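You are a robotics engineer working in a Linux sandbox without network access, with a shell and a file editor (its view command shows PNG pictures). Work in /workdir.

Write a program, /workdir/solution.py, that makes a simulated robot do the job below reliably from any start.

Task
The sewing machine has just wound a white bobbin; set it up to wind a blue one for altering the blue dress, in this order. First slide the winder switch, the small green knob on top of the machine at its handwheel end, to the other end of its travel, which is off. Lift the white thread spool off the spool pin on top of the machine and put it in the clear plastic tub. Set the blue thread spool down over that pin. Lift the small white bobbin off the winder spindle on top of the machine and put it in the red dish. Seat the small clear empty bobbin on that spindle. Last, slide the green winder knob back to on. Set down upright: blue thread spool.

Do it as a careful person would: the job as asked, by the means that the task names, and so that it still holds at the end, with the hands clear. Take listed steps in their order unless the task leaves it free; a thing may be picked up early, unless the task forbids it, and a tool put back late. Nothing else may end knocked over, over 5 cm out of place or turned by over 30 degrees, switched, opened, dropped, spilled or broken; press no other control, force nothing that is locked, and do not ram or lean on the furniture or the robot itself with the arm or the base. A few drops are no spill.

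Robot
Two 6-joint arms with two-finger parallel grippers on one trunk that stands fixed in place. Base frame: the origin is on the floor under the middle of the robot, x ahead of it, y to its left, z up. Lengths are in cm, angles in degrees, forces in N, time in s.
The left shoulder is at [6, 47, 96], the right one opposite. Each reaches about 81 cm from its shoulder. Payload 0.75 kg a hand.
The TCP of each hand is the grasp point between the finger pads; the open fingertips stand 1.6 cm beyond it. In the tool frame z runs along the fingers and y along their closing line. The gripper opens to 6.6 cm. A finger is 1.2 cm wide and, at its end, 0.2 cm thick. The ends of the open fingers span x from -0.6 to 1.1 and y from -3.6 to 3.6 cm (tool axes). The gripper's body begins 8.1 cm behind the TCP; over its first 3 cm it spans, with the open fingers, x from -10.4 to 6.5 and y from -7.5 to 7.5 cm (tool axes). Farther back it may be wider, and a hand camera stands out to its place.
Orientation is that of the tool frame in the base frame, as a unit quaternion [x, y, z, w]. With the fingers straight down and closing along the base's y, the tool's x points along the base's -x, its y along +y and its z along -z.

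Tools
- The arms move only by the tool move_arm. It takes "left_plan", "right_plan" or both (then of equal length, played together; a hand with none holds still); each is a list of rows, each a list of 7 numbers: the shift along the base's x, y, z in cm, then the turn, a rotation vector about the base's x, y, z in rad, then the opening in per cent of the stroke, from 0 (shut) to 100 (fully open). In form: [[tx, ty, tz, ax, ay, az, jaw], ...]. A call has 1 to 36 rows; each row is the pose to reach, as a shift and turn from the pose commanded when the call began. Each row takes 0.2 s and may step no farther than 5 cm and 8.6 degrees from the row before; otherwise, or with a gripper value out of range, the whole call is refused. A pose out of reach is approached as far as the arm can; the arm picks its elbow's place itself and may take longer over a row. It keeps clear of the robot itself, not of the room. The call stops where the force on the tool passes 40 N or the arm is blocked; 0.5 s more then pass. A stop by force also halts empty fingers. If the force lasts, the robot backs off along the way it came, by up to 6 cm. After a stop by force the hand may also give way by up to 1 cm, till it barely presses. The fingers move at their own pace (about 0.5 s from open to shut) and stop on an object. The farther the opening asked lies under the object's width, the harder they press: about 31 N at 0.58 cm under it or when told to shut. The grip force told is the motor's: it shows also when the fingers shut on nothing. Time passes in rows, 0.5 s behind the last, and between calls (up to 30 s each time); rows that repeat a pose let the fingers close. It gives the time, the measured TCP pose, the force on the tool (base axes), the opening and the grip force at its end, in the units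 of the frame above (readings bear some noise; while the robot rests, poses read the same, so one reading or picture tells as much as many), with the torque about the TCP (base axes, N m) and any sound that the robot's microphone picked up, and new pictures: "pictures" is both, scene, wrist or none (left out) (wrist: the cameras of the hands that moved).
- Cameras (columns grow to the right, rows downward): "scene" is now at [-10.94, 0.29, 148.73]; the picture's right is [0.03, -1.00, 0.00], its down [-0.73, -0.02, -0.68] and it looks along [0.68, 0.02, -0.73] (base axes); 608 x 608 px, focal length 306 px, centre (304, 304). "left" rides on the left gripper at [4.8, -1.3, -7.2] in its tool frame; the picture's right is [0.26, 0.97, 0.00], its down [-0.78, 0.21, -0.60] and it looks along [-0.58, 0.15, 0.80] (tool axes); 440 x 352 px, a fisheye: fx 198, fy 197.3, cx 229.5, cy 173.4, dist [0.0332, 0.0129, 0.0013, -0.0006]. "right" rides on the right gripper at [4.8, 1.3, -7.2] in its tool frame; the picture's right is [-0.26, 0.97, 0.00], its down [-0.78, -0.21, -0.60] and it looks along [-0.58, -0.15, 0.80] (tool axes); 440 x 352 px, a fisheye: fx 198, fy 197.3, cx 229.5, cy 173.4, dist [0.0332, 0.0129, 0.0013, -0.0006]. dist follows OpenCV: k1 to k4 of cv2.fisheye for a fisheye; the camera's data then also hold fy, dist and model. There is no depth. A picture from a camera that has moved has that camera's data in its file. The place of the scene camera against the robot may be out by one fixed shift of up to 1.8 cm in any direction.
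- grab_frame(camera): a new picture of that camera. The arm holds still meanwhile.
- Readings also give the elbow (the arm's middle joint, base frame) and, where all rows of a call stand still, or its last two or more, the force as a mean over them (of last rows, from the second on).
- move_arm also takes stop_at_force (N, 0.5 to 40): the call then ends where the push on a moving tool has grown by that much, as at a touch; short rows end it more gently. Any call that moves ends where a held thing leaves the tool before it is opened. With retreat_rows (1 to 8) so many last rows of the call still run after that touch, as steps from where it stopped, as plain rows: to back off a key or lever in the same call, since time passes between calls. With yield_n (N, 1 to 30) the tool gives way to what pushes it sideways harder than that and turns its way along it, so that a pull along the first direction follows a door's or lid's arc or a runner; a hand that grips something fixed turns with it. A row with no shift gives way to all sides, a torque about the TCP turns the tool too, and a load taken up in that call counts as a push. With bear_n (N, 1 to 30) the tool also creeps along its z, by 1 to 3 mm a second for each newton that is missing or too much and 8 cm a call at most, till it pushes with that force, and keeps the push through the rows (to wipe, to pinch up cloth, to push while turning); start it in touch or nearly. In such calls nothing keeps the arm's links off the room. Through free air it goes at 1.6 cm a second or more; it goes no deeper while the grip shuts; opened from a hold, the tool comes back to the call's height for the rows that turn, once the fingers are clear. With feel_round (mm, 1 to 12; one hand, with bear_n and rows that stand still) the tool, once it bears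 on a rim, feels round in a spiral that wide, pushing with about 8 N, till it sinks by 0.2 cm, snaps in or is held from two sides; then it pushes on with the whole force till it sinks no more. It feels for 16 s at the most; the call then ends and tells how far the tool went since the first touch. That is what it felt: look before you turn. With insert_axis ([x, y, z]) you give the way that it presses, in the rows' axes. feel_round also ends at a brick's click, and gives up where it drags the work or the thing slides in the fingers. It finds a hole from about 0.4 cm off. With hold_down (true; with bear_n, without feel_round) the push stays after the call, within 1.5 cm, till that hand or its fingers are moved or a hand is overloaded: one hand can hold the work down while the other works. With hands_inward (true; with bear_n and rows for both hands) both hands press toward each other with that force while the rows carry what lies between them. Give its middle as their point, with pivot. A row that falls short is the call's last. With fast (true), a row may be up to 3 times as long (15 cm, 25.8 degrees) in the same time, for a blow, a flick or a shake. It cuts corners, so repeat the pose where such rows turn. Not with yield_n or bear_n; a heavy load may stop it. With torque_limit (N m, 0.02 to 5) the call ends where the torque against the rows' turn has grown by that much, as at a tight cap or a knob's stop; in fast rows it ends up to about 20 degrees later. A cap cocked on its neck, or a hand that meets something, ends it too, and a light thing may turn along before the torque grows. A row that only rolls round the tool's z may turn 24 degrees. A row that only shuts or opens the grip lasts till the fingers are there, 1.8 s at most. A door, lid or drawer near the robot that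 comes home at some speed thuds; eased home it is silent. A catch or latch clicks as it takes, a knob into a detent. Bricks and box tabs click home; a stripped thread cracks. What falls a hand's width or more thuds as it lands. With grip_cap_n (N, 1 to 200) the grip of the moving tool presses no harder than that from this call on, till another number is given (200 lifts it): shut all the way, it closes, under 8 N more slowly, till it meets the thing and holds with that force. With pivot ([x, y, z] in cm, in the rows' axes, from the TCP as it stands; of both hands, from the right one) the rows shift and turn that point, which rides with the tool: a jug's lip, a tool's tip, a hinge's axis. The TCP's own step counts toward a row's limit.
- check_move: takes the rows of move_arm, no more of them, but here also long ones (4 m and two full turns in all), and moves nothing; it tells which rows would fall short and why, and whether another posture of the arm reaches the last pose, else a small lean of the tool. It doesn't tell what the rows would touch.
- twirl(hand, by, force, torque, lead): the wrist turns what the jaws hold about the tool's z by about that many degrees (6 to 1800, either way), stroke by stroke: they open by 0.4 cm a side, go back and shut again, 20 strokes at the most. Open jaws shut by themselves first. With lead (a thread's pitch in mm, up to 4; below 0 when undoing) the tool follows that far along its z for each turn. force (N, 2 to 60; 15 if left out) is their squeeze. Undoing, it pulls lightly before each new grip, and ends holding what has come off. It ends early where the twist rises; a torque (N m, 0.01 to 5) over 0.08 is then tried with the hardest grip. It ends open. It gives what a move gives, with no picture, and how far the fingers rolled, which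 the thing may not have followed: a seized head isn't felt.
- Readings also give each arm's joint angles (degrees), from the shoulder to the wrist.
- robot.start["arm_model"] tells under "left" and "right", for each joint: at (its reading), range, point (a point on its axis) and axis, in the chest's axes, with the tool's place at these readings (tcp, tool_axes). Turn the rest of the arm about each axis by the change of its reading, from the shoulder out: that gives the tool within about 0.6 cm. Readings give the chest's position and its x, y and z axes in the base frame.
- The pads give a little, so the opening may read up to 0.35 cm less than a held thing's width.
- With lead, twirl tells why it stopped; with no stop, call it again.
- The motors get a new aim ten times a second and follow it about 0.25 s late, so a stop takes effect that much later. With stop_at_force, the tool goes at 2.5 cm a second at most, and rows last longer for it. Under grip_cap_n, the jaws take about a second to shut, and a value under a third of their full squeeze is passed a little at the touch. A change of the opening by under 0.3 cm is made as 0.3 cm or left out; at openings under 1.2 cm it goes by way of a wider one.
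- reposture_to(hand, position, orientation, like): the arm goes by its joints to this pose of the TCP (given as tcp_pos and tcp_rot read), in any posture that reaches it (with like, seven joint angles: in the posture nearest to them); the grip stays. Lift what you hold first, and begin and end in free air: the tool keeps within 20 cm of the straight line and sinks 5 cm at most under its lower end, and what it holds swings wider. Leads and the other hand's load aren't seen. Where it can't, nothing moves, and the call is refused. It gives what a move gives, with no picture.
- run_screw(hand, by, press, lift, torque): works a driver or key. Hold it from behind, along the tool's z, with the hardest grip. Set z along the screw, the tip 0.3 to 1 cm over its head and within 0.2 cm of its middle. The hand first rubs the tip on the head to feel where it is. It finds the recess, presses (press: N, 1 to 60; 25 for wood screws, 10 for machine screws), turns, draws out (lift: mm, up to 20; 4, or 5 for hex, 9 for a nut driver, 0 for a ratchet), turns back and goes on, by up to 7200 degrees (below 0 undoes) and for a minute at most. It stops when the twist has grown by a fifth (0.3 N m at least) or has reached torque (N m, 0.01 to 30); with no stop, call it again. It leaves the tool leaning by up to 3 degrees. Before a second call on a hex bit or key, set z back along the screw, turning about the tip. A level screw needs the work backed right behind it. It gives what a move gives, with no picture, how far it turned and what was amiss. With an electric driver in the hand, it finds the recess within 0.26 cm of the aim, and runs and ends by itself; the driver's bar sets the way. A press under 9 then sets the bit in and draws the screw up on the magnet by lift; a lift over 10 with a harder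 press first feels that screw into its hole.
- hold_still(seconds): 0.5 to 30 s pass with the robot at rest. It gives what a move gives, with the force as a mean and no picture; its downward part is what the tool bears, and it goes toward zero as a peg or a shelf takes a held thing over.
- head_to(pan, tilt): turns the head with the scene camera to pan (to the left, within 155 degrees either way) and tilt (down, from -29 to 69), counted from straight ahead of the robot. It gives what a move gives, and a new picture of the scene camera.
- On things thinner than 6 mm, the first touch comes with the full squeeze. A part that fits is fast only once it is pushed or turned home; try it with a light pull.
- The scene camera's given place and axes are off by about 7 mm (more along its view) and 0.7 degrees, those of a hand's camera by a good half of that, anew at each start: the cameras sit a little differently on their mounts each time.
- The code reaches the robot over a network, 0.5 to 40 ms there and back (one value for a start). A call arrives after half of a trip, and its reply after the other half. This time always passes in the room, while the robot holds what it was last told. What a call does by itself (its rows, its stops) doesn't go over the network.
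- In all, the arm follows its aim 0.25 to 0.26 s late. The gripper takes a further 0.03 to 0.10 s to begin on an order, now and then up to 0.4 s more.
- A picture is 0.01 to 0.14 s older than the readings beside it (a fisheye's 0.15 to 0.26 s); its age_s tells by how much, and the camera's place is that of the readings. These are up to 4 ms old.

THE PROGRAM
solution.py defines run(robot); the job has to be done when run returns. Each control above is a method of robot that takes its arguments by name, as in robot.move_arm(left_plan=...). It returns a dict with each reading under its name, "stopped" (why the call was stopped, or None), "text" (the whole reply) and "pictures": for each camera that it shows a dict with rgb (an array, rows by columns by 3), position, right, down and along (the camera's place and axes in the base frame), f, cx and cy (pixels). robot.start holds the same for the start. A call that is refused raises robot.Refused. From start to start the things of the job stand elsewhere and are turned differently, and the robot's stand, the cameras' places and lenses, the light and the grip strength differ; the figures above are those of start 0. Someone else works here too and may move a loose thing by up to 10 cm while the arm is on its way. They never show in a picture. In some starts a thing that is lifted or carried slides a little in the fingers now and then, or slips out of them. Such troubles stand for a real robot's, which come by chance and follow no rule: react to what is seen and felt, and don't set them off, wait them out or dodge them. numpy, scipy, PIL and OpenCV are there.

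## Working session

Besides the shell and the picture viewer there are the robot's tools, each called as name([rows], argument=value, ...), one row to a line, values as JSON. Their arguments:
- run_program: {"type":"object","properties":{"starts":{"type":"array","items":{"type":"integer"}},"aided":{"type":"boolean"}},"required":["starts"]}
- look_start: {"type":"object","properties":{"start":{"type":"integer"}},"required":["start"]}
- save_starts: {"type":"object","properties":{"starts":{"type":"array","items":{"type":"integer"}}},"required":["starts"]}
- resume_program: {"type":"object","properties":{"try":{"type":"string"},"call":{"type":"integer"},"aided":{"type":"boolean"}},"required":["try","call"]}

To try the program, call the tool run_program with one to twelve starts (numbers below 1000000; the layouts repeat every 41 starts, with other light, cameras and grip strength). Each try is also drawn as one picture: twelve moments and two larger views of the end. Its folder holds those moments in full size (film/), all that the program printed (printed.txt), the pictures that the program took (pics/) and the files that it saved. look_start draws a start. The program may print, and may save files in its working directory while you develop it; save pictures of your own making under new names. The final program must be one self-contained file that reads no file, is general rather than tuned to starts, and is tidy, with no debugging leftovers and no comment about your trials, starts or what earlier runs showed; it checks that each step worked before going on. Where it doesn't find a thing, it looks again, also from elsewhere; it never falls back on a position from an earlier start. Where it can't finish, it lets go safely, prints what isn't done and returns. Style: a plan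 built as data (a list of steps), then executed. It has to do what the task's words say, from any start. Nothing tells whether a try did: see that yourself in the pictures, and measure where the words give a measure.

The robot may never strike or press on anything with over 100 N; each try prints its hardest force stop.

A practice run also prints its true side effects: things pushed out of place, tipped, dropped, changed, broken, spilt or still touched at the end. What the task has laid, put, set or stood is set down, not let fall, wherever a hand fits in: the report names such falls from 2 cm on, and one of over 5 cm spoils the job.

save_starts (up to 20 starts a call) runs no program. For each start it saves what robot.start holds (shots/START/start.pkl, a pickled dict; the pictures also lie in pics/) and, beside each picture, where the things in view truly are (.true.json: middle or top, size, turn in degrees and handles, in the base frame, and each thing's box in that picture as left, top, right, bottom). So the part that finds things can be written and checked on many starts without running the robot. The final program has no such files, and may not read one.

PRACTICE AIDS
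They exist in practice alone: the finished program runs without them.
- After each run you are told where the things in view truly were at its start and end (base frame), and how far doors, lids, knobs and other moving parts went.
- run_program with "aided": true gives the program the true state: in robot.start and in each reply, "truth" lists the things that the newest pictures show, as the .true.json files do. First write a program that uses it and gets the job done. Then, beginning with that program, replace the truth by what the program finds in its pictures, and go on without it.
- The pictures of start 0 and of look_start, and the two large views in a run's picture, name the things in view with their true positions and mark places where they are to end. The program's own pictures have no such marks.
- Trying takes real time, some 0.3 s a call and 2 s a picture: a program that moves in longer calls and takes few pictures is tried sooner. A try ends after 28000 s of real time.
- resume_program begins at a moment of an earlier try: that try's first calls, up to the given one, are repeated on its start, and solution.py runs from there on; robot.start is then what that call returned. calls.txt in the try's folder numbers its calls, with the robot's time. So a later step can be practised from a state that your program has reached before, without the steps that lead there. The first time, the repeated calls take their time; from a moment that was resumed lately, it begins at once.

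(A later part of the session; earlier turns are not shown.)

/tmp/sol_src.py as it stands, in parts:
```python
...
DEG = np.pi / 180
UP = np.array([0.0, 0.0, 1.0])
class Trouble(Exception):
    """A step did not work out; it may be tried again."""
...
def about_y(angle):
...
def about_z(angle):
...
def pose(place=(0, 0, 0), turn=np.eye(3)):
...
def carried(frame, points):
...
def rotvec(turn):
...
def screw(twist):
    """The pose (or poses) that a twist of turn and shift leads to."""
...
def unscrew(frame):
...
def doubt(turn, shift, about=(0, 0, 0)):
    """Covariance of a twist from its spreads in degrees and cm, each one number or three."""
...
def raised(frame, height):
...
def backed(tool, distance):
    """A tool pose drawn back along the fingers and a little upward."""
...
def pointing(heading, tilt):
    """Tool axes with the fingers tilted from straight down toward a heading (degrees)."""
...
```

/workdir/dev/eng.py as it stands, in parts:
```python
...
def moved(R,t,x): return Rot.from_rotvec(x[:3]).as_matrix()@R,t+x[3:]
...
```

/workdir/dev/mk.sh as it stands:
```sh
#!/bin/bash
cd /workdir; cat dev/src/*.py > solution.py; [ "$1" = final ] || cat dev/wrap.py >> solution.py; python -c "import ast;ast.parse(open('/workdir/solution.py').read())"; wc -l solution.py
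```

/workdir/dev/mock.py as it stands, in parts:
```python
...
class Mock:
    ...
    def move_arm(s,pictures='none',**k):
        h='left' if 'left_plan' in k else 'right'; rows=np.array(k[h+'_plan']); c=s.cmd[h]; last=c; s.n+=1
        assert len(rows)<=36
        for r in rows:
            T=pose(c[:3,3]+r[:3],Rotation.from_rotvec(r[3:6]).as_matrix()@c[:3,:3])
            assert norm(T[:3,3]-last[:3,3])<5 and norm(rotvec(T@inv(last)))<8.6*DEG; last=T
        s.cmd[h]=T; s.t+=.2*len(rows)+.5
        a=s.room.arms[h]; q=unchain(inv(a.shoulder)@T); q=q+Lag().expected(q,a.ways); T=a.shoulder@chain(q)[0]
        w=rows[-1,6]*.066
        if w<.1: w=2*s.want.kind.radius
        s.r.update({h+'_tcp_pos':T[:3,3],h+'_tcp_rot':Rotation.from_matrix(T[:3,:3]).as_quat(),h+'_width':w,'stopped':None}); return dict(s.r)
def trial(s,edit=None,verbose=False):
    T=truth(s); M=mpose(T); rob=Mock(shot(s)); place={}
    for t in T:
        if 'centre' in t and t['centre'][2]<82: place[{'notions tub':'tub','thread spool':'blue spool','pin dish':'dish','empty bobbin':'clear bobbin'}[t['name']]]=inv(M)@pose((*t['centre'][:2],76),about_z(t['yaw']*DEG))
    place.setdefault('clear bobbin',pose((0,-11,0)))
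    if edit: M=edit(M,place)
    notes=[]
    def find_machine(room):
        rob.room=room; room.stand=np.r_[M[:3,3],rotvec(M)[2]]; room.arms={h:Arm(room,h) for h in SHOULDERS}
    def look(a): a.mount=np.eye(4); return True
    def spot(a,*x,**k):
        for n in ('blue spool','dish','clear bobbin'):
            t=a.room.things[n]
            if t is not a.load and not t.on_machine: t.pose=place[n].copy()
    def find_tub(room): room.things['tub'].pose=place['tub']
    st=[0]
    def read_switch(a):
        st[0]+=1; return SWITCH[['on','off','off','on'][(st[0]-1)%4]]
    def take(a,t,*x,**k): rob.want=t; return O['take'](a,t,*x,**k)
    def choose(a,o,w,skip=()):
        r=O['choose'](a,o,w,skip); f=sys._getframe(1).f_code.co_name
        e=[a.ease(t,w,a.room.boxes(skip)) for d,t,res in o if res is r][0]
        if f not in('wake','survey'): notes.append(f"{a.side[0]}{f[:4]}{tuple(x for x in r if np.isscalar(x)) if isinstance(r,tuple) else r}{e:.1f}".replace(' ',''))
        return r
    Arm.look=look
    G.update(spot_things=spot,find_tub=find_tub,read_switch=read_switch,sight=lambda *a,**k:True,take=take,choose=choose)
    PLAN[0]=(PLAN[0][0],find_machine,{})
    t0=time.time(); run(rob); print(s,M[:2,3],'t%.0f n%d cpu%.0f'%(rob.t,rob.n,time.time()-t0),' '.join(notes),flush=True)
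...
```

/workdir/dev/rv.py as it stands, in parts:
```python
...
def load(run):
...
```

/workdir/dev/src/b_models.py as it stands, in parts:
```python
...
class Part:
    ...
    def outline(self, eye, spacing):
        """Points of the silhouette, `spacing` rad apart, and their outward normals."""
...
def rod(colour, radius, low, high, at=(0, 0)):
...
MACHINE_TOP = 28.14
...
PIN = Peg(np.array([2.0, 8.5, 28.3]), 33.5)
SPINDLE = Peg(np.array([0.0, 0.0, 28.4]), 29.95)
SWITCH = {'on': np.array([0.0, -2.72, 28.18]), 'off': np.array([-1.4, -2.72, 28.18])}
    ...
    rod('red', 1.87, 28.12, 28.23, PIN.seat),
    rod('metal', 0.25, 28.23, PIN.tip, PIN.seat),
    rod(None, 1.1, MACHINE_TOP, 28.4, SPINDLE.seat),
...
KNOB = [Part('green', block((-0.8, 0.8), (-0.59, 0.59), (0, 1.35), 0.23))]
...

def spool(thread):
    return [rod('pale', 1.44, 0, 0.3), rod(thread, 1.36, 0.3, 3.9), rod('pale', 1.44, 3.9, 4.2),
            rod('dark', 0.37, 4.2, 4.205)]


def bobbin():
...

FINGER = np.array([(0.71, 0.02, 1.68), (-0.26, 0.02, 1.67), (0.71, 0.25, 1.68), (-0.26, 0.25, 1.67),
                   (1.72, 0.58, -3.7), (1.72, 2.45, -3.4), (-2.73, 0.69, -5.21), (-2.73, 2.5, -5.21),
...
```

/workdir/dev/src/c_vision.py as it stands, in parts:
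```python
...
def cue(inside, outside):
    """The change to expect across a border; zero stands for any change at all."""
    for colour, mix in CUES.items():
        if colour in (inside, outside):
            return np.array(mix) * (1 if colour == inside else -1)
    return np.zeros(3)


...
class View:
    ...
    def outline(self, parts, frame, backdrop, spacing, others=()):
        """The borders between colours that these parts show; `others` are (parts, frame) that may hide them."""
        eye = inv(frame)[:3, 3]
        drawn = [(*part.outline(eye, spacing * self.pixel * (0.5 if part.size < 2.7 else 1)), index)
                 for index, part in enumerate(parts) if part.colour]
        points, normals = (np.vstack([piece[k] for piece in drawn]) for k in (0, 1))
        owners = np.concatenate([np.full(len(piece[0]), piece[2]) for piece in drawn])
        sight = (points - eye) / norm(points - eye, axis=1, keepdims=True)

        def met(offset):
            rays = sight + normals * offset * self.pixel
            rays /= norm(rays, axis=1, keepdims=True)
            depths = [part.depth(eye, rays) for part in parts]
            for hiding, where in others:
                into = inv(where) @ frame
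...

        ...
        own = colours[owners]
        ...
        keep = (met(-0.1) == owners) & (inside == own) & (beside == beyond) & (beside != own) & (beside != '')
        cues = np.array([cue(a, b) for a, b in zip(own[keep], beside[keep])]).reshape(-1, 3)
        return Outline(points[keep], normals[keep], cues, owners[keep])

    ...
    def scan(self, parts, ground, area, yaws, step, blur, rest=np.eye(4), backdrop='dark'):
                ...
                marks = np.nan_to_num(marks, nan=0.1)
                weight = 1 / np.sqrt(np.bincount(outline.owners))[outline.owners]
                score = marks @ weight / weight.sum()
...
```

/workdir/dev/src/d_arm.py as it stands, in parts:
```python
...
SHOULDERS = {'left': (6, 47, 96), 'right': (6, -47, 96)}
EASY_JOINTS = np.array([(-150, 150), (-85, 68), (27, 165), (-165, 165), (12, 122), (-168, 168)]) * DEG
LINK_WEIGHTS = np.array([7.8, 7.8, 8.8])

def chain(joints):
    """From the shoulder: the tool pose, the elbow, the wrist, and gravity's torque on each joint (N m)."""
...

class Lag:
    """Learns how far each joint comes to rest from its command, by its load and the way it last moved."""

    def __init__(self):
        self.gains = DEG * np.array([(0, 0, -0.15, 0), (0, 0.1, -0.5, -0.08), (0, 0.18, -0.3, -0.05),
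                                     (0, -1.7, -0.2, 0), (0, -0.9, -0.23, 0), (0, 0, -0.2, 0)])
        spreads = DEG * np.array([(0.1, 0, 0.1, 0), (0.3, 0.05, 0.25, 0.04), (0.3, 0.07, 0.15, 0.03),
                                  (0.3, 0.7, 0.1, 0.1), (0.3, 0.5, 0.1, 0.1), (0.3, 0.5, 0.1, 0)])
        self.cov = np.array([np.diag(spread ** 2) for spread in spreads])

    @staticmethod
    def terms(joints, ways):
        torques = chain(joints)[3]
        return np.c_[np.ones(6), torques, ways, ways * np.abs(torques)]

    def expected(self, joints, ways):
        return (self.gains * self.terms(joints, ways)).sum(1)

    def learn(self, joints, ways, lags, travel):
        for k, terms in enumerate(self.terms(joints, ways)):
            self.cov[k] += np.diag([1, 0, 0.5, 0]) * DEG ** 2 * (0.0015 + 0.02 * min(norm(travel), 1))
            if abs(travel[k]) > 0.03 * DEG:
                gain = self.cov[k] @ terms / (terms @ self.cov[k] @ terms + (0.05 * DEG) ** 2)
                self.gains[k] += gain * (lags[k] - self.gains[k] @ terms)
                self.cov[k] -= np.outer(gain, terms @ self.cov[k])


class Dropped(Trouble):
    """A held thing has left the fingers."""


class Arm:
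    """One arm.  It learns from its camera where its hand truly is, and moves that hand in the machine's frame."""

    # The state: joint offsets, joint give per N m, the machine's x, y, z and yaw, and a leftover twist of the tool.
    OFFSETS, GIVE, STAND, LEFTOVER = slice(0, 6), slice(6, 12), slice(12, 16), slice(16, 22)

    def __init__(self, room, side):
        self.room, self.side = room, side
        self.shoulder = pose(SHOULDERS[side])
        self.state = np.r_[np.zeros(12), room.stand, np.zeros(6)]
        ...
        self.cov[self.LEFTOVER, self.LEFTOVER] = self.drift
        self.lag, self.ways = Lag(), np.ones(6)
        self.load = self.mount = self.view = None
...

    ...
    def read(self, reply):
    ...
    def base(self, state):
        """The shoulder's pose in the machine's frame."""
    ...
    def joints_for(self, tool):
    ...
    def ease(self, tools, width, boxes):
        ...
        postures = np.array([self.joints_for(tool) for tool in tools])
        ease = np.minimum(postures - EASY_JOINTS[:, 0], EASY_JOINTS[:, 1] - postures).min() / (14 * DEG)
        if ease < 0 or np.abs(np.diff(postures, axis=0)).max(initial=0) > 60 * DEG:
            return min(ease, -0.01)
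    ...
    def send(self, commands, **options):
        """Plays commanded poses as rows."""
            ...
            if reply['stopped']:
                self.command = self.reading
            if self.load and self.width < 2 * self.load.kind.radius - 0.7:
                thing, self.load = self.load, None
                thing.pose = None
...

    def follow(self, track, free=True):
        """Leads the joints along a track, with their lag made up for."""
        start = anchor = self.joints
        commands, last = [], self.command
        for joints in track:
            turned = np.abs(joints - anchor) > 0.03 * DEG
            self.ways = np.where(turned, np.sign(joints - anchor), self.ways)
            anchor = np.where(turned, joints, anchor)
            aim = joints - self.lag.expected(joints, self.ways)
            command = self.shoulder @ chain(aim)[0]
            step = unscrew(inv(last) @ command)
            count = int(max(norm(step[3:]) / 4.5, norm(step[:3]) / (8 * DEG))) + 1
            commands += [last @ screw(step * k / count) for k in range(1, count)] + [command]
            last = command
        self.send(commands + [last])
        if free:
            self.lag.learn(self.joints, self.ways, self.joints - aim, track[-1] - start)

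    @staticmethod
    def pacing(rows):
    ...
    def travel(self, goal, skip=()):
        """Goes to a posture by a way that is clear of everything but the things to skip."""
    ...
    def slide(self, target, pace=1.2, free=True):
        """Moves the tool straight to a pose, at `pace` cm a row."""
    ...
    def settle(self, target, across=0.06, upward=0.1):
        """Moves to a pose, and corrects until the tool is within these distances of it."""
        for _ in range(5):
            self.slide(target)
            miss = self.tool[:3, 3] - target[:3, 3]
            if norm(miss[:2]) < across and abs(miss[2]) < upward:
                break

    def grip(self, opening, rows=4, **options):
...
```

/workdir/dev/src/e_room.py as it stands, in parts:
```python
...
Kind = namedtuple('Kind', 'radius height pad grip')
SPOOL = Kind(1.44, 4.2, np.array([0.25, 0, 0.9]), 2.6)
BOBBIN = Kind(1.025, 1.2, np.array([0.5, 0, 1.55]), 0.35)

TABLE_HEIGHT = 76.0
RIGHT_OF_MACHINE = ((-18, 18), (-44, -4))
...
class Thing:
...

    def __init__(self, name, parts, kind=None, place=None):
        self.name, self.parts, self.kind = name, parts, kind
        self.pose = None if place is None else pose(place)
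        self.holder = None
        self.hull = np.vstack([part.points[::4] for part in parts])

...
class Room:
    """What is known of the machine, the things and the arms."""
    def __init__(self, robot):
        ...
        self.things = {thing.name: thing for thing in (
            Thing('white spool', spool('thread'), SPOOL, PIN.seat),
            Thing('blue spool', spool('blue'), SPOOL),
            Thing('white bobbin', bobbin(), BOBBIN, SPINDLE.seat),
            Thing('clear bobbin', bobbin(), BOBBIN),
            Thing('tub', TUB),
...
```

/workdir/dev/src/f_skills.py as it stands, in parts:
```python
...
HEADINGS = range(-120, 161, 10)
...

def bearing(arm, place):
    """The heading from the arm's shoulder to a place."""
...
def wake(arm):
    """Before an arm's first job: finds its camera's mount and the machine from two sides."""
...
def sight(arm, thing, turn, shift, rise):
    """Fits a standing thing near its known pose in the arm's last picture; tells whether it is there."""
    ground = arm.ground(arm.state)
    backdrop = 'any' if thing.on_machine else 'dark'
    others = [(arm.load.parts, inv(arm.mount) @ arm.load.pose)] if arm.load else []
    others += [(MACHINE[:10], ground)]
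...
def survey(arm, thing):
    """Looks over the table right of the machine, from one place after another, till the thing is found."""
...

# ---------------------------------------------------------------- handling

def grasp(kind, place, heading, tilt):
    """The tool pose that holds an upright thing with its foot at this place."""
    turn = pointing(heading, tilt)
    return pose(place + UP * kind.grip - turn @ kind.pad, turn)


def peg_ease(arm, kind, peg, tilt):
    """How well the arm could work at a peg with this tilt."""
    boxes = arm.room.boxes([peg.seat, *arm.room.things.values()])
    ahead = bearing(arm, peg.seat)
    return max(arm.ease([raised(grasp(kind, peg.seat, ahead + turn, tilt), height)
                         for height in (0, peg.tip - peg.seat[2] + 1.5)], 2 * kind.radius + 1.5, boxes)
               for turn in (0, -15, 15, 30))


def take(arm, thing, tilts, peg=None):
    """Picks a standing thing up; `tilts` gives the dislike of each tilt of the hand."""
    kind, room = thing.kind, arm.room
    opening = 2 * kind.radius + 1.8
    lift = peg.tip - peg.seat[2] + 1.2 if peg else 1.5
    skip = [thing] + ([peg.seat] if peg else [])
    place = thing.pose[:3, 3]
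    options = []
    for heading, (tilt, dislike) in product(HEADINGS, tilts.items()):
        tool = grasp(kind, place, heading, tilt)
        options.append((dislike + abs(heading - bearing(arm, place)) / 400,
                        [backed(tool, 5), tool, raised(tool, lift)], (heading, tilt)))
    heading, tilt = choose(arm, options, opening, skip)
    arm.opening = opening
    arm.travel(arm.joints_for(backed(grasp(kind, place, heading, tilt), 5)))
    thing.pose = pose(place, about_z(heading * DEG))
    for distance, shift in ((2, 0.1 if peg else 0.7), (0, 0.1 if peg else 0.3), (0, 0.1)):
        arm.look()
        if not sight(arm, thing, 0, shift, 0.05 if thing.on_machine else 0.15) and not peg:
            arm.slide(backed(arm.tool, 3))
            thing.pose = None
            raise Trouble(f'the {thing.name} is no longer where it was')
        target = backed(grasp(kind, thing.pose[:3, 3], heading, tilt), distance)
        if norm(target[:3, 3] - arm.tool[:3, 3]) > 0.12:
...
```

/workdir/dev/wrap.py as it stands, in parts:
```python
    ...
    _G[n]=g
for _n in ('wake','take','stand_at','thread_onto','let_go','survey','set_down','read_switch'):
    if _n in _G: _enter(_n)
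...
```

View /tmp/m.png

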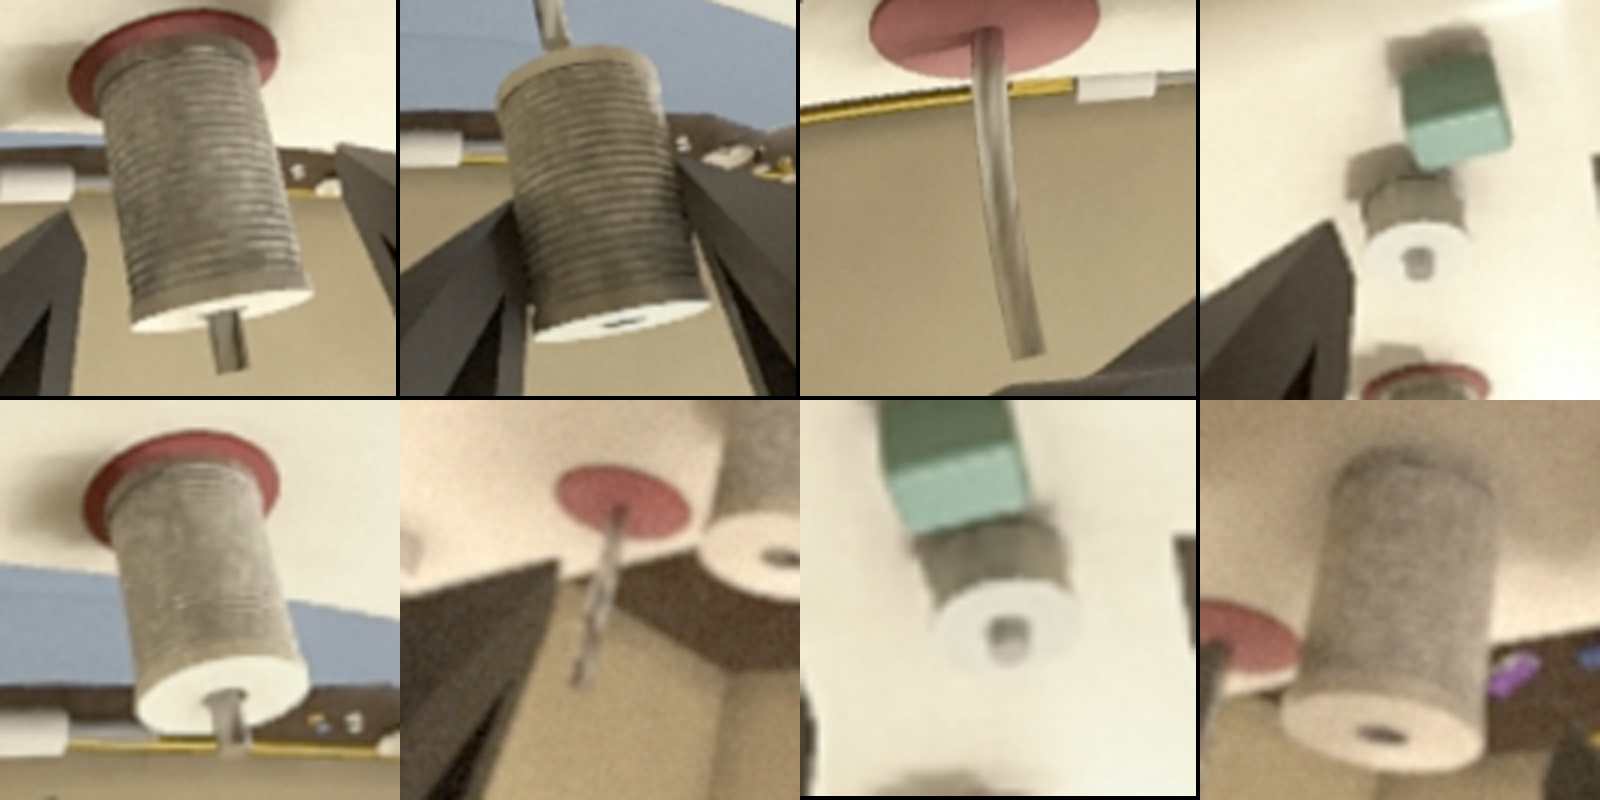

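```bash
cd /workdir/dev/src
python - <<'E'
s=open('b_models.py').read()
a=s.index('def spool(thread):'); b=s.index('FINGER = ')
s=s[:a]+'''def capped(radius, height, bore):
    return [rod('lit', radius, height - 0.005, height), rod('dark', bore, height, height + 0.005)]


WHITE_SPOOL = [rod('pale', 1.39, 0, 4.195), *capped(1.4, 4.2, 0.3)]
BLUE_SPOOL = [rod('pale', 1.4, 0, 0.27), rod('blue', 1.38, 0.27, 3.93), rod('pale', 1.4, 3.93, 4.195), *capped(1.4, 4.2, 0.3)]
WHITE_BOBBIN = [rod('pale', 1.0, 0, 1.195), *capped(1.025, 1.2, 0.3)]
CLEAR_BOBBIN = [rod('pale', 1.025, 0, 0.1), rod('pale', 0.45, 0.1, 1.1), rod('pale', 1.025, 1.1, 1.195), *capped(1.025, 1.2, 0.3)]

'''+s[b:]
s=s.replace("rod('metal', 0.25, 28.23","rod('metal', 0.21, 28.23")
open('b_models.py','w').write(s)

s=open('c_vision.py').read()
s=s.replace('''            return np.array(mix) * (1 if colour == inside else -1)
    return np.zeros(3)''','''            return np.array(mix) * (1 if colour == inside else -1)
    return np.array({('lit', 'pale'): (1, 0, 0), ('pale', 'lit'): (-1, 0, 0)}.get((inside, outside), (0, 0, 0)))''')
a=s.index("        def met(offset):"); b=s.index("        cues = np.array([cue")
s=s[:a]+'''        colours = np.array([part.colour or '' for part in parts] + [''] * sum(len(hiding) for hiding, _ in others))

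        def met(offset):
            """The part and the colour seen so many pixels outside each point; '' where something hides it."""
            rays = sight + normals * offset * self.pixel
            rays /= norm(rays, axis=1, keepdims=True)
            depths = [part.depth(eye, rays) for part in parts]
            for hiding, where in others:
                into = inv(where) @ frame
                depths += [part.depth(carried(into, eye), rays @ into[:3, :3].T) for part in hiding]
            first, depth = np.argmin(depths, 0), np.min(depths, 0)
            colour = np.where((colours[first] == '') & (depth > norm(points - eye, axis=1)), 'any', colours[first])
            return first, np.where(np.isinf(depth), backdrop, colour)

        own = colours[owners]
        inside, beside, beyond = met(-1.2)[1], met(0.1)[1], met(1.5)[1]
        keep = (met(-0.1)[0] == owners) & (inside == own) & (beside == beyond) & (beside != own) & (beside != '')
'''+s[b:]
s=s.replace("weight = 1 / np.sqrt(np.bincount(outline.owners))[outline.owners]","weight = np.bincount(outline.owners)[outline.owners] ** -0.5")
open('c_vision.py','w').write(s)

s=open('d_arm.py').read()
a=s.index('class Lag:'); b=s.index('class Dropped')
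s=s[:a]+'''class Lag:
    """Learns how far the joints come to rest from their command, by their load and the way they last moved.

    The state has four gains a joint, then a twist for what is not known of the commanded pose itself.
    """

    def __init__(self):
        gains = [(0, 0, -0.15, 0), (0, 0.1, -0.4, -0.09), (0, 0.2, -0.3, -0.05),
                 (0, -1.7, -0.2, 0), (0, -0.9, -0.2, 0), (0, 0, -0.2, 0)]
        spreads = [(0.05, 0, 0.08, 0), (0.2, 0.04, 0.2, 0.04), (0.2, 0.06, 0.12, 0.03),
                   (0.2, 0.6, 0.08, 0.05), (0.2, 0.4, 0.08, 0.05), (0.2, 0.4, 0.08, 0)]
        self.state = np.r_[np.ravel(gains) * DEG, np.zeros(6)]
        self.cov = np.diag(np.r_[np.ravel(spreads) * DEG, np.zeros(6)] ** 2)
        self.forget(0.2, 0.15)

    def forget(self, turn, shift):
        self.state[24:] = self.cov[24:] = self.cov[:, 24:] = 0
        self.cov[24:, 24:] = doubt(turn, shift)

    @staticmethod
    def terms(joints, ways):
        tool, _, _, torques = chain(joints)
        moves = [chain(joints + 1e-5 * unit)[0] for unit in np.eye(6)]
        jacobian = np.array([np.r_[rotvec(moved @ inv(tool)), moved[:3, 3] - tool[:3, 3]] for moved in moves]).T / 1e-5
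        own = np.c_[np.ones(6), torques, ways, ways * np.abs(torques)]
        return np.c_[(np.eye(6)[:, :, None] * own).reshape(6, 24), np.linalg.pinv(jacobian, 1e-3)]

    def expected(self, joints, ways):
        return self.terms(joints, ways) @ self.state

    def learn(self, joints, ways, lags, travel):
        self.cov[:24, :24] += np.diag(np.tile([1, 0, 0.3, 0], 6)) * DEG ** 2 * (0.0005 + 0.01 * min(norm(travel), 1))
        self.cov[24:, 24:] += doubt(0.01, 0.005)
        terms = self.terms(joints, ways)[ways != 0]
        noise = terms[:, 24:] @ doubt(0.13, 0.045) @ terms[:, 24:].T + np.eye(len(terms)) * (0.06 * DEG) ** 2
        gain = self.cov @ terms.T @ inv(terms @ self.cov @ terms.T + noise)
        self.state = self.state + gain @ (lags[ways != 0] - terms @ self.state)
        self.cov = self.cov - gain @ terms @ self.cov


'''+s[b:]
s=s.replace("self.lag, self.ways = Lag(), np.ones(6)","self.lag = Lag()")
s=s.replace('''                self.command = self.reading
''','''                self.command = self.reading
                self.lag.forget(1, 1)
''')
a=s.index('    def follow('); b=s.index('    @staticmethod\n    def pacing')
s=s[:a]+'''    def follow(self, track, free=True):
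        """Leads the joints along a track with their lag made up for, then leaves them held by friction alone."""
        start = anchor = self.joints
        ways, aims = np.zeros(6), []
        for joints in track:
            turned = np.abs(joints - anchor) > 0.04 * DEG
            ways, anchor = np.where(turned, np.sign(joints - anchor), ways), np.where(turned, joints, anchor)
            aims.append(joints - self.lag.expected(joints, ways))
        commands = [self.command]
        for aim in aims + [aims[-1], track[-1] - self.lag.expected(track[-1], np.zeros(6))]:
            last, command = commands[-1], self.shoulder @ chain(aim)[0]
            step = unscrew(inv(last) @ command)
            count = int(max(norm(step[3:]) / 4.5, norm(step[:3]) / (8 * DEG))) + 1
            commands += [last @ screw(step * k / count) for k in range(1, count)] + [command]
        self.send(commands[1:])
        if free:
            self.lag.learn(self.joints, ways, self.joints - aims[-1], track[-1] - start)

'''+s[b:]
s=s.replace('''        ease = np.minimum(postures - EASY_JOINTS[:, 0], EASY_JOINTS[:, 1] - postures).min() / (14 * DEG)
''','''        ease = (np.minimum(postures - EASY_JOINTS[:, 0], EASY_JOINTS[:, 1] - postures) / EASY_MARGINS).min()
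''')
s=s.replace("LINK_WEIGHTS =","EASY_MARGINS = np.array([10, 10, 28, 20, 18, 15]) * DEG\nLINK_WEIGHTS =")
s=s.replace("(27, 165)","(25, 170)")
open('d_arm.py','w').write(s)

s=open('e_room.py').read()
s=s.replace("SPOOL = Kind(1.44, 4.2, np.array([0.25, 0, 0.9]), 2.6)","SPOOL = Kind(1.4, 4.2, np.array([0.25, 0, 0.9]), 3.0)")
s=s.replace("spool('thread')","WHITE_SPOOL").replace("spool('blue')","BLUE_SPOOL").replace("'white bobbin', bobbin()","'white bobbin', WHITE_BOBBIN").replace("'clear bobbin', bobbin()","'clear bobbin', CLEAR_BOBBIN")
s=s.replace("        self.holder = None\n","        self.peg = peg\n").replace("kind=None, place=None","kind=None, peg=None").replace("None if place is None else pose(place)","pose(peg.seat) if peg else None").replace("SPOOL, PIN.seat)","SPOOL, PIN)").replace("BOBBIN, SPINDLE.seat)","BOBBIN, SPINDLE)")
open('e_room.py','w').write(s)

s=open('f_skills.py').read()
a=s.index('def choose('); b=s.index('def bearing(')
s=s[:a]+'''def rank(arm, options, width, skip=()):
    """The merit and the result of the best of some (dislike, tool poses, result)."""
    boxes, best = arm.room.boxes(skip), (-np.inf, None)
    for dislike, tools, result in sorted(options, key=lambda option: option[0]):
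        if 1 - dislike <= best[0]:
            break
        ease = arm.ease(tools, width, boxes)
        if ease >= 0 and ease - dislike > best[0]:
            best = ease - dislike, result
    return best


def choose(arm, options, width, skip=()):
    result = rank(arm, options, width, skip)[1]
    if result is None:
        raise Trouble(f'the {arm.side} hand has no room there')
    return result


'''+s[b:]
s=s.replace("    backdrop = 'any' if thing.on_machine else 'dark'\n","    backdrop = 'any' if thing.on_machine or not thing.kind else 'dark'\n")
s=s[:s.index('# ---------------------------------------------------------------- handling')]
s+='''# ---------------------------------------------------------------- handling

# Where a thing is to stand: places to choose from, how far it may lean, and how high the hand comes and goes.
Berth = namedtuple('Berth', 'places leans hover rise skip')


def grasp(kind, place, heading, tilt):
    """The tool pose that holds an upright thing with its foot at this place."""
    turn = pointing(heading, tilt)
    return pose(place + UP * kind.grip - turn @ kind.pad, turn)


def holding(kind, held, place, heading, lean=0):
    """The tool pose at which a thing, held at pose `held`, stands at a place and leans by so many degrees."""
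    foot = place + UP * kind.radius * abs(np.sin(lean * DEG))
    return pose(foot, about_z(heading * DEG) @ about_y(lean * DEG)) @ inv(held)


def ways_to(arm, berth, kind, held):
    """The ways to stand a held thing in a berth, as options to choose from."""
    options = []
    for (index, place), heading, lean in product(enumerate(berth.places), HEADINGS, berth.leans):
        tool = holding(kind, held, place, heading, lean)
        options.append((0.03 * index + abs(lean) / 60 + abs(heading - bearing(arm, place)) / 400,
                        [raised(tool, berth.hover), tool, backed(raised(tool, berth.rise), 3)], (place, heading, lean)))
    return options


def lift_for(thing):
    return thing.peg.tip - thing.peg.seat[2] + 1.2 if thing.peg else 1.5


def best_grasp(arm, thing, berth):
    """The merit and the (heading, tilt) of the grasp that best suits both where the thing is and its berth."""
    kind, place, options = thing.kind, thing.pose[:3, 3], []
    for tilt in kind.tilts:
        held = inv(grasp(kind, np.zeros(3), 0, tilt))
        merit = rank(arm, ways_to(arm, berth, kind, held), kind.opening, [thing, *berth.skip])[0]
        for heading in HEADINGS if merit > -np.inf else ():
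            tool = grasp(kind, place, heading, tilt)
            options.append((1 - merit + tilt / 100 + abs(heading - bearing(arm, place)) / 400,
                            [backed(tool, 5), tool, raised(tool, lift_for(thing))], (heading, tilt)))
    return rank(arm, options, kind.opening, [thing] + ([thing.peg.seat] if thing.peg else []))


def take(arm, thing, heading, tilt):
    """Picks a standing thing up."""
    kind, peg = thing.kind, thing.peg
    arm.opening = kind.opening
    arm.travel(arm.joints_for(backed(grasp(kind, thing.pose[:3, 3], heading, tilt), 5)))
    thing.pose = pose(thing.pose[:3, 3], about_z(heading * DEG))
    for distance, shift in ((2, 0.7), (0, 0.3), (0, 0.1)):
        arm.look()
        if not sight(arm, thing, 0, 0.05 if peg else shift, 0.03 if thing.on_machine else 0.15) and not peg:
            arm.slide(backed(arm.tool, 3))
            thing.pose = None
            raise Trouble(f'the {thing.name} is no longer where it was')
        target = backed(grasp(kind, thing.pose[:3, 3], heading, tilt), distance)
        arm.settle(target, 0.12 + 0.1 * distance, kind.height / 10 + 0.2 * distance)
    arm.grip(2 * kind.radius + 0.5, rows=2)
    arm.grip(0, rows=5)
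    if abs(arm.width - 2 * kind.radius) > 0.6:
        arm.grip(kind.opening)
        arm.slide(backed(arm.tool, 5))
        raise Trouble(f'the fingers did not close on the {thing.name}')
    lift = lift_for(thing)
    thing.pose, thing.peg, arm.load = inv(arm.tool) @ thing.pose, None, thing
    thing.pose[1, 3] -= carried(thing.pose, UP * kind.grip)[1]
    arm.slide(raised(arm.tool, lift), pace=0.6, free=not peg)
    arm.look()


def foot(arm):
    return (arm.tool @ arm.load.pose)[:3, 3]


def lower(arm, target, depth):
    """Lowers the tool to a pose and `depth` beyond; gives how far above that it was held up."""
    arm.slide(raised(target, -depth), pace=0.35, free=False)
    return arm.tool[2, 3] - target[2, 3] + depth


def let_go(arm, rise=0.0):
    """Takes the pressure off, opens the fingers and draws back."""
    thing, standing = arm.load, arm.tool @ arm.load.pose
    arm.follow([arm.joints], free=False)
    arm.load = None
    thing.pose = pose(standing[:3, 3], about_z(np.arctan2(standing[1, 0], standing[0, 0])))
    arm.grip(2 * thing.kind.radius + 0.4, rows=3)
    arm.grip(thing.kind.opening, rows=2)
    if rise:
        arm.slide(raised(arm.tool, rise))
    arm.slide(backed(arm.tool, 3))


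def stand_in(arm, berth, vessel=None):
    """Stands the held thing in a berth, which may be in a vessel."""
    thing = arm.load
    place, heading, lean = choose(arm, ways_to(arm, berth, thing.kind, thing.pose), thing.kind.opening)
    arm.travel(arm.joints_for(raised(holding(thing.kind, thing.pose, place, heading, lean), berth.hover)))
    arm.look()
    if vessel:
        before = vessel.pose[:3, 3]
        if not sight(arm, vessel, 4, 0.7, 0.25):
            vessel.pose = None
            raise Trouble(f'the {vessel.name} is no longer where it was')
        place = place + vessel.pose[:3, 3] - before
    target = holding(thing.kind, thing.pose, place, heading, lean)
    arm.settle(raised(target, 0.8), 0.2, 0.3)
    for depth in (0.3, 0.6, 0.9, 1.2):
        if lower(arm, target, depth) > 0.25:
            break
    arm.look()
    let_go(arm, berth.rise)
    arm.look()
    if not sight(arm, thing, 0, 0.4, 0.2):
        print('not seen', thing.name)


def peg_berth(peg):
    return Berth([peg.seat], (0,), peg.tip - peg.seat[2] + 1.5, 0, [peg.seat])


def thread_onto(arm, peg):
    """Lowers the held thing over a peg down to its seat, and lets go."""
    thing, berth, length = arm.load, peg_berth(peg), peg.tip - peg.seat[2]
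    _, heading, _ = choose(arm, ways_to(arm, berth, thing.kind, thing.pose), thing.kind.opening, berth.skip)

    def over(place, height):
        return raised(holding(thing.kind, thing.pose, place, heading), height)

    arm.travel(arm.joints_for(over(peg.seat, berth.hover)))
    for forward, left in ((0, 0), (0, 0), (0, 0), (0.07, 0), (-0.07, 0), (0, 0.06), (0, -0.06), (0.14, 0), (-0.14, 0), (0.2, 0), (-0.2, 0)):
        aim = peg.seat + about_z(heading * DEG) @ (forward, left, 0)
        for height in (0.6, 0.35, 0.35):
            arm.look()
            miss = foot(arm) - aim - UP * length
            if norm(miss[:2]) < 0.06 and miss[2] < 0.6:
                break
            arm.settle(over(aim, length + height), 0.05, 0.2)
        lower(arm, over(aim, length), 0.8)
        arm.look()
        if foot(arm)[2] < peg.tip - 0.4:
            break
        arm.slide(raised(arm.tool, peg.tip + 0.4 - foot(arm)[2]))
    else:
        raise Trouble(f'the {thing.name} does not go onto its peg')
    for depth in (0.3, 1.0, 2.0):
        lower(arm, over(peg.seat, 0), depth)
        arm.look()
        if foot(arm)[2] < peg.seat[2] + 0.08:
            break
    let_go(arm)
    thing.peg = peg
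    arm.look()
    if not sight(arm, thing, 0, 0.15, 0.3):
        raise Trouble(f'the {thing.name} is not seen on its peg')


def rest(arm):
    """Takes an arm back to where it began."""
    if norm(arm.joints - arm.home) > 0.1:
        arm.travel(arm.home)


def relay_berth(room):
    """Free places on top of the machine that lie between the two arms."""
    middle = np.mean([arm.base(arm.state)[1, 3] for arm in room.arms.values()])
    return Berth([np.array([-0.8, np.clip(middle + shift, 13.5, 22), MACHINE_TOP]) for shift in (0, -2, 2)], (0,), 2, 0, [])


def fetch(arm, thing, berth):
    """Gets a thing into this arm's hand; what it can't reach, the other arm hands over on top of the machine."""
    room = arm.room
    other = room.arms['left' if arm.side == 'right' else 'right']
    if arm.load is thing:
        return
    if thing.pose is None:
        survey(room.arms['right'], thing)
    if other.load is thing or best_grasp(arm, thing, berth)[1] is None:
        if other.load is not thing:
            pick(other, thing, relay_berth(room))
        stand_in(other, relay_berth(room))
    rest(other)
    pick(arm, thing, berth)


def pick(arm, thing, berth):
    wake(arm)
    way = best_grasp(arm, thing, berth)[1]
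    if way is None:
        raise Trouble(f'the {arm.side} hand has no room at the {thing.name}')
    take(arm, thing, *way)


# ---------------------------------------------------------------- the steps

def read_switch(arm):
    """Where along its slot the winder knob stands."""
    arm.look()
    ground, middle = arm.ground(arm.state), (SWITCH['on'] + SWITCH['off']) / 2
    fit = arm.view.fit(KNOB, ground @ pose(middle), doubt(0, (0.7, 0.03, 0.03)))
    if fit.share < 0.5:
        raise Trouble('the winder knob is not to be seen')
    return (inv(ground) @ fit.pose)[:3, 3]


def set_switch(room, to):
    arm, end, kind = room.arms['right'], SWITCH[to], KNOB_KIND
    wake(arm)
    options = []
    for heading, tilt in product(range(60, 101, 10), kind.tilts):
        tools = [grasp(kind, place, heading, tilt) for place in SWITCH.values()]
        options.append((abs(heading - 90) / 40 + tilt / 150, tools + [backed(tools[0], 4)], (heading, tilt)))
    heading, tilt = choose(arm, options, kind.opening, list(SWITCH.values()))
    arm.opening, room.switch = kind.opening, None
    arm.travel(arm.joints_for(backed(grasp(kind, (SWITCH['on'] + SWITCH['off']) / 2, heading, tilt), 4)))
    for extra in (0.4, 1.0, 1.8, 2.5):
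        knob = read_switch(arm)
        if abs(knob[0] - end[0]) < 0.08:
            room.switch = to
            return
        arm.settle(backed(grasp(kind, knob, heading, tilt), 1.5), 0.2, 0.5)
        arm.settle(grasp(kind, knob, heading, tilt), 0.15, 0.2)
        arm.grip(1.3)
        way = np.sign(end[0] - knob[0])
        arm.slide(grasp(kind, end + (way * extra, 0, 0), heading, tilt), pace=0.3, free=False)
        arm.follow([arm.joints], free=False)
        arm.grip(kind.opening)
        arm.slide(backed(arm.tool, 3))
    raise Trouble(f'the winder knob does not stay at {to}')


def vessel_berth(vessel):
    if vessel.name == 'tub':
        spots = [(0, 0), (1.5, 0), (-1.5, 0), (0, 0.8), (0, -0.8), (3, 0), (-3, 0)]
        return Berth([carried(vessel.pose, (x, y, 0.3)) for x, y in spots], (0, 7, 14, 20), 7, 4, [])
    return Berth([carried(vessel.pose, (0, 0, 2.2))], (0,), 6, 1, [])


def put_in(room, name, vessel):
    thing, vessel = room.things[name], room.things[vessel]
    if vessel.pose is None:
        find_tub(room) if vessel.name == 'tub' else survey(room.arms['right'], vessel)
    arm = min(room.arms.values(), key=lambda arm: norm(arm.base(arm.state)[:2, 3] - vessel.pose[:2, 3]))
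    fetch(arm, thing, vessel_berth(vessel))
    stand_in(arm, vessel_berth(vessel), vessel)


def put_on(room, name, peg):
    arm, thing = room.arms['right'], room.things[name]
    if arm.load is not thing:
        survey(arm, thing)
    fetch(arm, thing, peg_berth(peg))
    thread_onto(arm, peg)


def clear_hands(room):
    for arm in room.arms.values():
        rest(arm)


PLAN = [
    ('find the sewing machine', find_machine, {}),
    ('slide the winder switch to off', set_switch, {'to': 'off'}),
    ('put the white spool in the tub', put_in, {'name': 'white spool', 'vessel': 'tub'}),
    ('set the blue spool on the pin', put_on, {'name': 'blue spool', 'peg': PIN}),
    ('put the white bobbin in the dish', put_in, {'name': 'white bobbin', 'vessel': 'dish'}),
    ('seat the clear bobbin on the spindle', put_on, {'name': 'clear bobbin', 'peg': SPINDLE}),
    ('slide the winder switch to on', set_switch, {'to': 'on'}),
    ('take the hands clear', clear_hands, {}),
]


def run(robot):
    room = Room(robot)
    for index, (what, step, arguments) in enumerate(PLAN):
        for _ in range(2):
            try:
                step(room, **arguments)
                break
            except Trouble as trouble:
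                reason = trouble
        else:
            print('not done:', what, '-', reason)
            return
'''
open('f_skills.py','w').write(s)
s=open('e_room.py').read()
a=s.index("Kind = "); b=s.index("TABLE_HEIGHT")
s=s[:a]+'''Kind = namedtuple('Kind', 'radius height pad grip opening tilts')
SPOOL = Kind(1.4, 4.2, np.array([0.25, 0, 0.9]), 3.0, 4.4, range(30, 61, 5))
BOBBIN = Kind(1.025, 1.2, np.array([0.5, 0, 1.55]), 0.35, 3.6, range(20, 56, 5))
KNOB_KIND = Kind(0.8, 1.35, np.array([0.4, 0, 1.4]), 0.55, 3.4, range(15, 56, 5))

'''+s[b:]
open('e_room.py','w').write(s)
s=open('d_arm.py').read()
s=s.replace('''        for _ in range(5):
            self.slide(target)
            miss = self.tool[:3, 3] - target[:3, 3]
            if norm(miss[:2]) < across and abs(miss[2]) < upward:
                break
''','''        for _ in range(5):
            miss = self.tool[:3, 3] - target[:3, 3]
            if norm(miss[:2]) < across and abs(miss[2]) < upward and norm(rotvec(target @ inv(self.tool))) < DEG:
                break
            self.slide(target)
''')
open('d_arm.py','w').write(s)
E
cd ..; python - <<'E'
s=open('mock.py').read()
s=s.replace("q=q+Lag().expected(q,a.ways)","q=q+Lag().expected(q,np.zeros(6))")
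s=s.replace("    Arm.look=look\n","    Arm.look=look; Lag.learn=lambda *a:None\n")
s=s.replace("rob.want=t; return","rob.want=t; notes.append(f'{a.side[0]}take{x}'.replace(' ','')); return")
open('mock.py','w').write(s)
s=open('wrap.py').read()
s=s.replace("'stand_at'","'stand_in'")
open('wrap.py','w').write(s)
E
export OMP_NUM_THREADS=1 OPENBLAS_NUM_THREADS=1; (python mock.py 0 2 6 7 12 15 > /tmp/m1.txt 2>&1 & python mock.py 16 22 24 25 28 29 > /tmp/m2.txt 2>&1; wait); cat /tmp/m1.txt /tmp/m2.txt; ./mk.sh
```

```text
0 [ 51.  -14.5] t208 n92 cpu77 rset_(90,30)0.6 ltake(-50,60) lstan(20,20)0.7 rtake(-30,50) rthre(40,0)1.0 rtake(50,25) rstan(-20,0)0.3 rtake(70,40) rthre(60,0)0.8 rset_(80,25)0.5
2 [ 46.  -19.5] t228 n107 cpu76 rset_(90,20)0.6 rtake(40,40) rstan(50,0)1.0 ltake(-50,40) lstan(-40,14)1.0 rtake(-20,35) rthre(40,0)1.0 rtake(50,20) rstan(30,0)0.3 rtake(70,20) rthre(50,0)0.8 rset_(80,15)0.5
6 [ 51.  -14.5] t198 n91 cpu73 rset_(90,30)0.6 ltake(-50,60) lstan(20,20)0.7 rtake(120,55) rthre(50,0)1.0 rtake(50,25) rstan(40,0)0.3 rtake(50,25) rthre(50,0)0.8 rset_(80,25)0.5
7 [ 51.  -14.5] t204 n92 cpu75 rset_(90,30)0.6 ltake(-50,60) lstan(-30,20)0.7 rtake(100,50) rthre(40,0)1.0 rtake(50,25) rstan(50,0)0.3 rtake(130,50) rthre(60,0)0.8 rset_(80,25)0.5
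12 [ 41.  -14.5] t199 n92 cpu78 rset_(90,20)0.6 ltake(-60,55) lstan(50,20)0.5 rtake(80,35) rthre(50,0)1.0 rtake(50,20) rstan(50,0)0.3 rtake(-110,20) rthre(50,0)0.8 rset_(80,15)0.5
15 [ 40.  -67.5] t193 n87 cpu55 rset_(90,20)0.6 rtake(20,40) rstan(80,0)0.3 rtake(90,45) rthre(20,0)1.0 rtake(50,20) rstan(10,0)0.3 rtake(110,30) rthre(50,0)0.8 rset_(80,15)0.5
16 [ 41.  -14.5] t204 n91 cpu74 rset_(90,20)0.6 ltake(-60,55) lstan(80,20)0.9 rtake(70,50) rthre(50,0)1.0 rtake(50,20) rstan(-20,0)0.3 rtake(90,40) rthre(60,0)0.8 rset_(80,15)0.5
22 [ 46.  -19.5] t226 n107 cpu61 rset_(90,20)0.6 rtake(40,40) rstan(50,0)1.0 ltake(-50,35) lstan(-70,7)1.0 rtake(50,35) rthre(40,0)1.0 rtake(50,20) rstan(30,0)0.3 rtake(-40,20) rthre(50,0)0.8 rset_(80,15)0.5
24 [ 51.  -14.5] t201 n91 cpu71 rset_(90,30)0.6 ltake(-50,60) lstan(-40,20)0.7 rtake(40,50) rthre(40,0)1.0 rtake(60,40) rstan(50,0)0.3 rtake(40,25) rthre(50,0)0.8 rset_(80,25)0.5
not done: set the blue spool on the pin - the right arm finds no clear way
25 [ 32.9 -81.7] t86 n35 cpu55 rset_(90,15)0.5 rtake(0,30) rstan(30,0)0.1 rtake(40,30) rthre(0,0)1.0 rthre(0,0)1.0
28 [ 56.  -19.5] t235 n109 cpu69 rset_(90,45)0.6 rtake(30,55) rstan(40,0)1.0 ltake(-40,55) lstan(-40,20)0.9 rtake(-30,55) rthre(30,0)1.0 rtake(60,35) rstan(-20,0)0.3 rtake(40,35) rthre(50,0)0.8 rset_(80,30)0.5
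29 [ 51.  -14.5] t210 n93 cpu65 rset_(90,30)0.6 ltake(-50,60) lstan(-70,20)0.8 rtake(0,50) rthre(40,0)1.0 rtake(50,25) rstan(50,0)0.3 rtake(80,40) rthre(60,0)0.8 rset_(80,25)0.5
1331 solution.py
```

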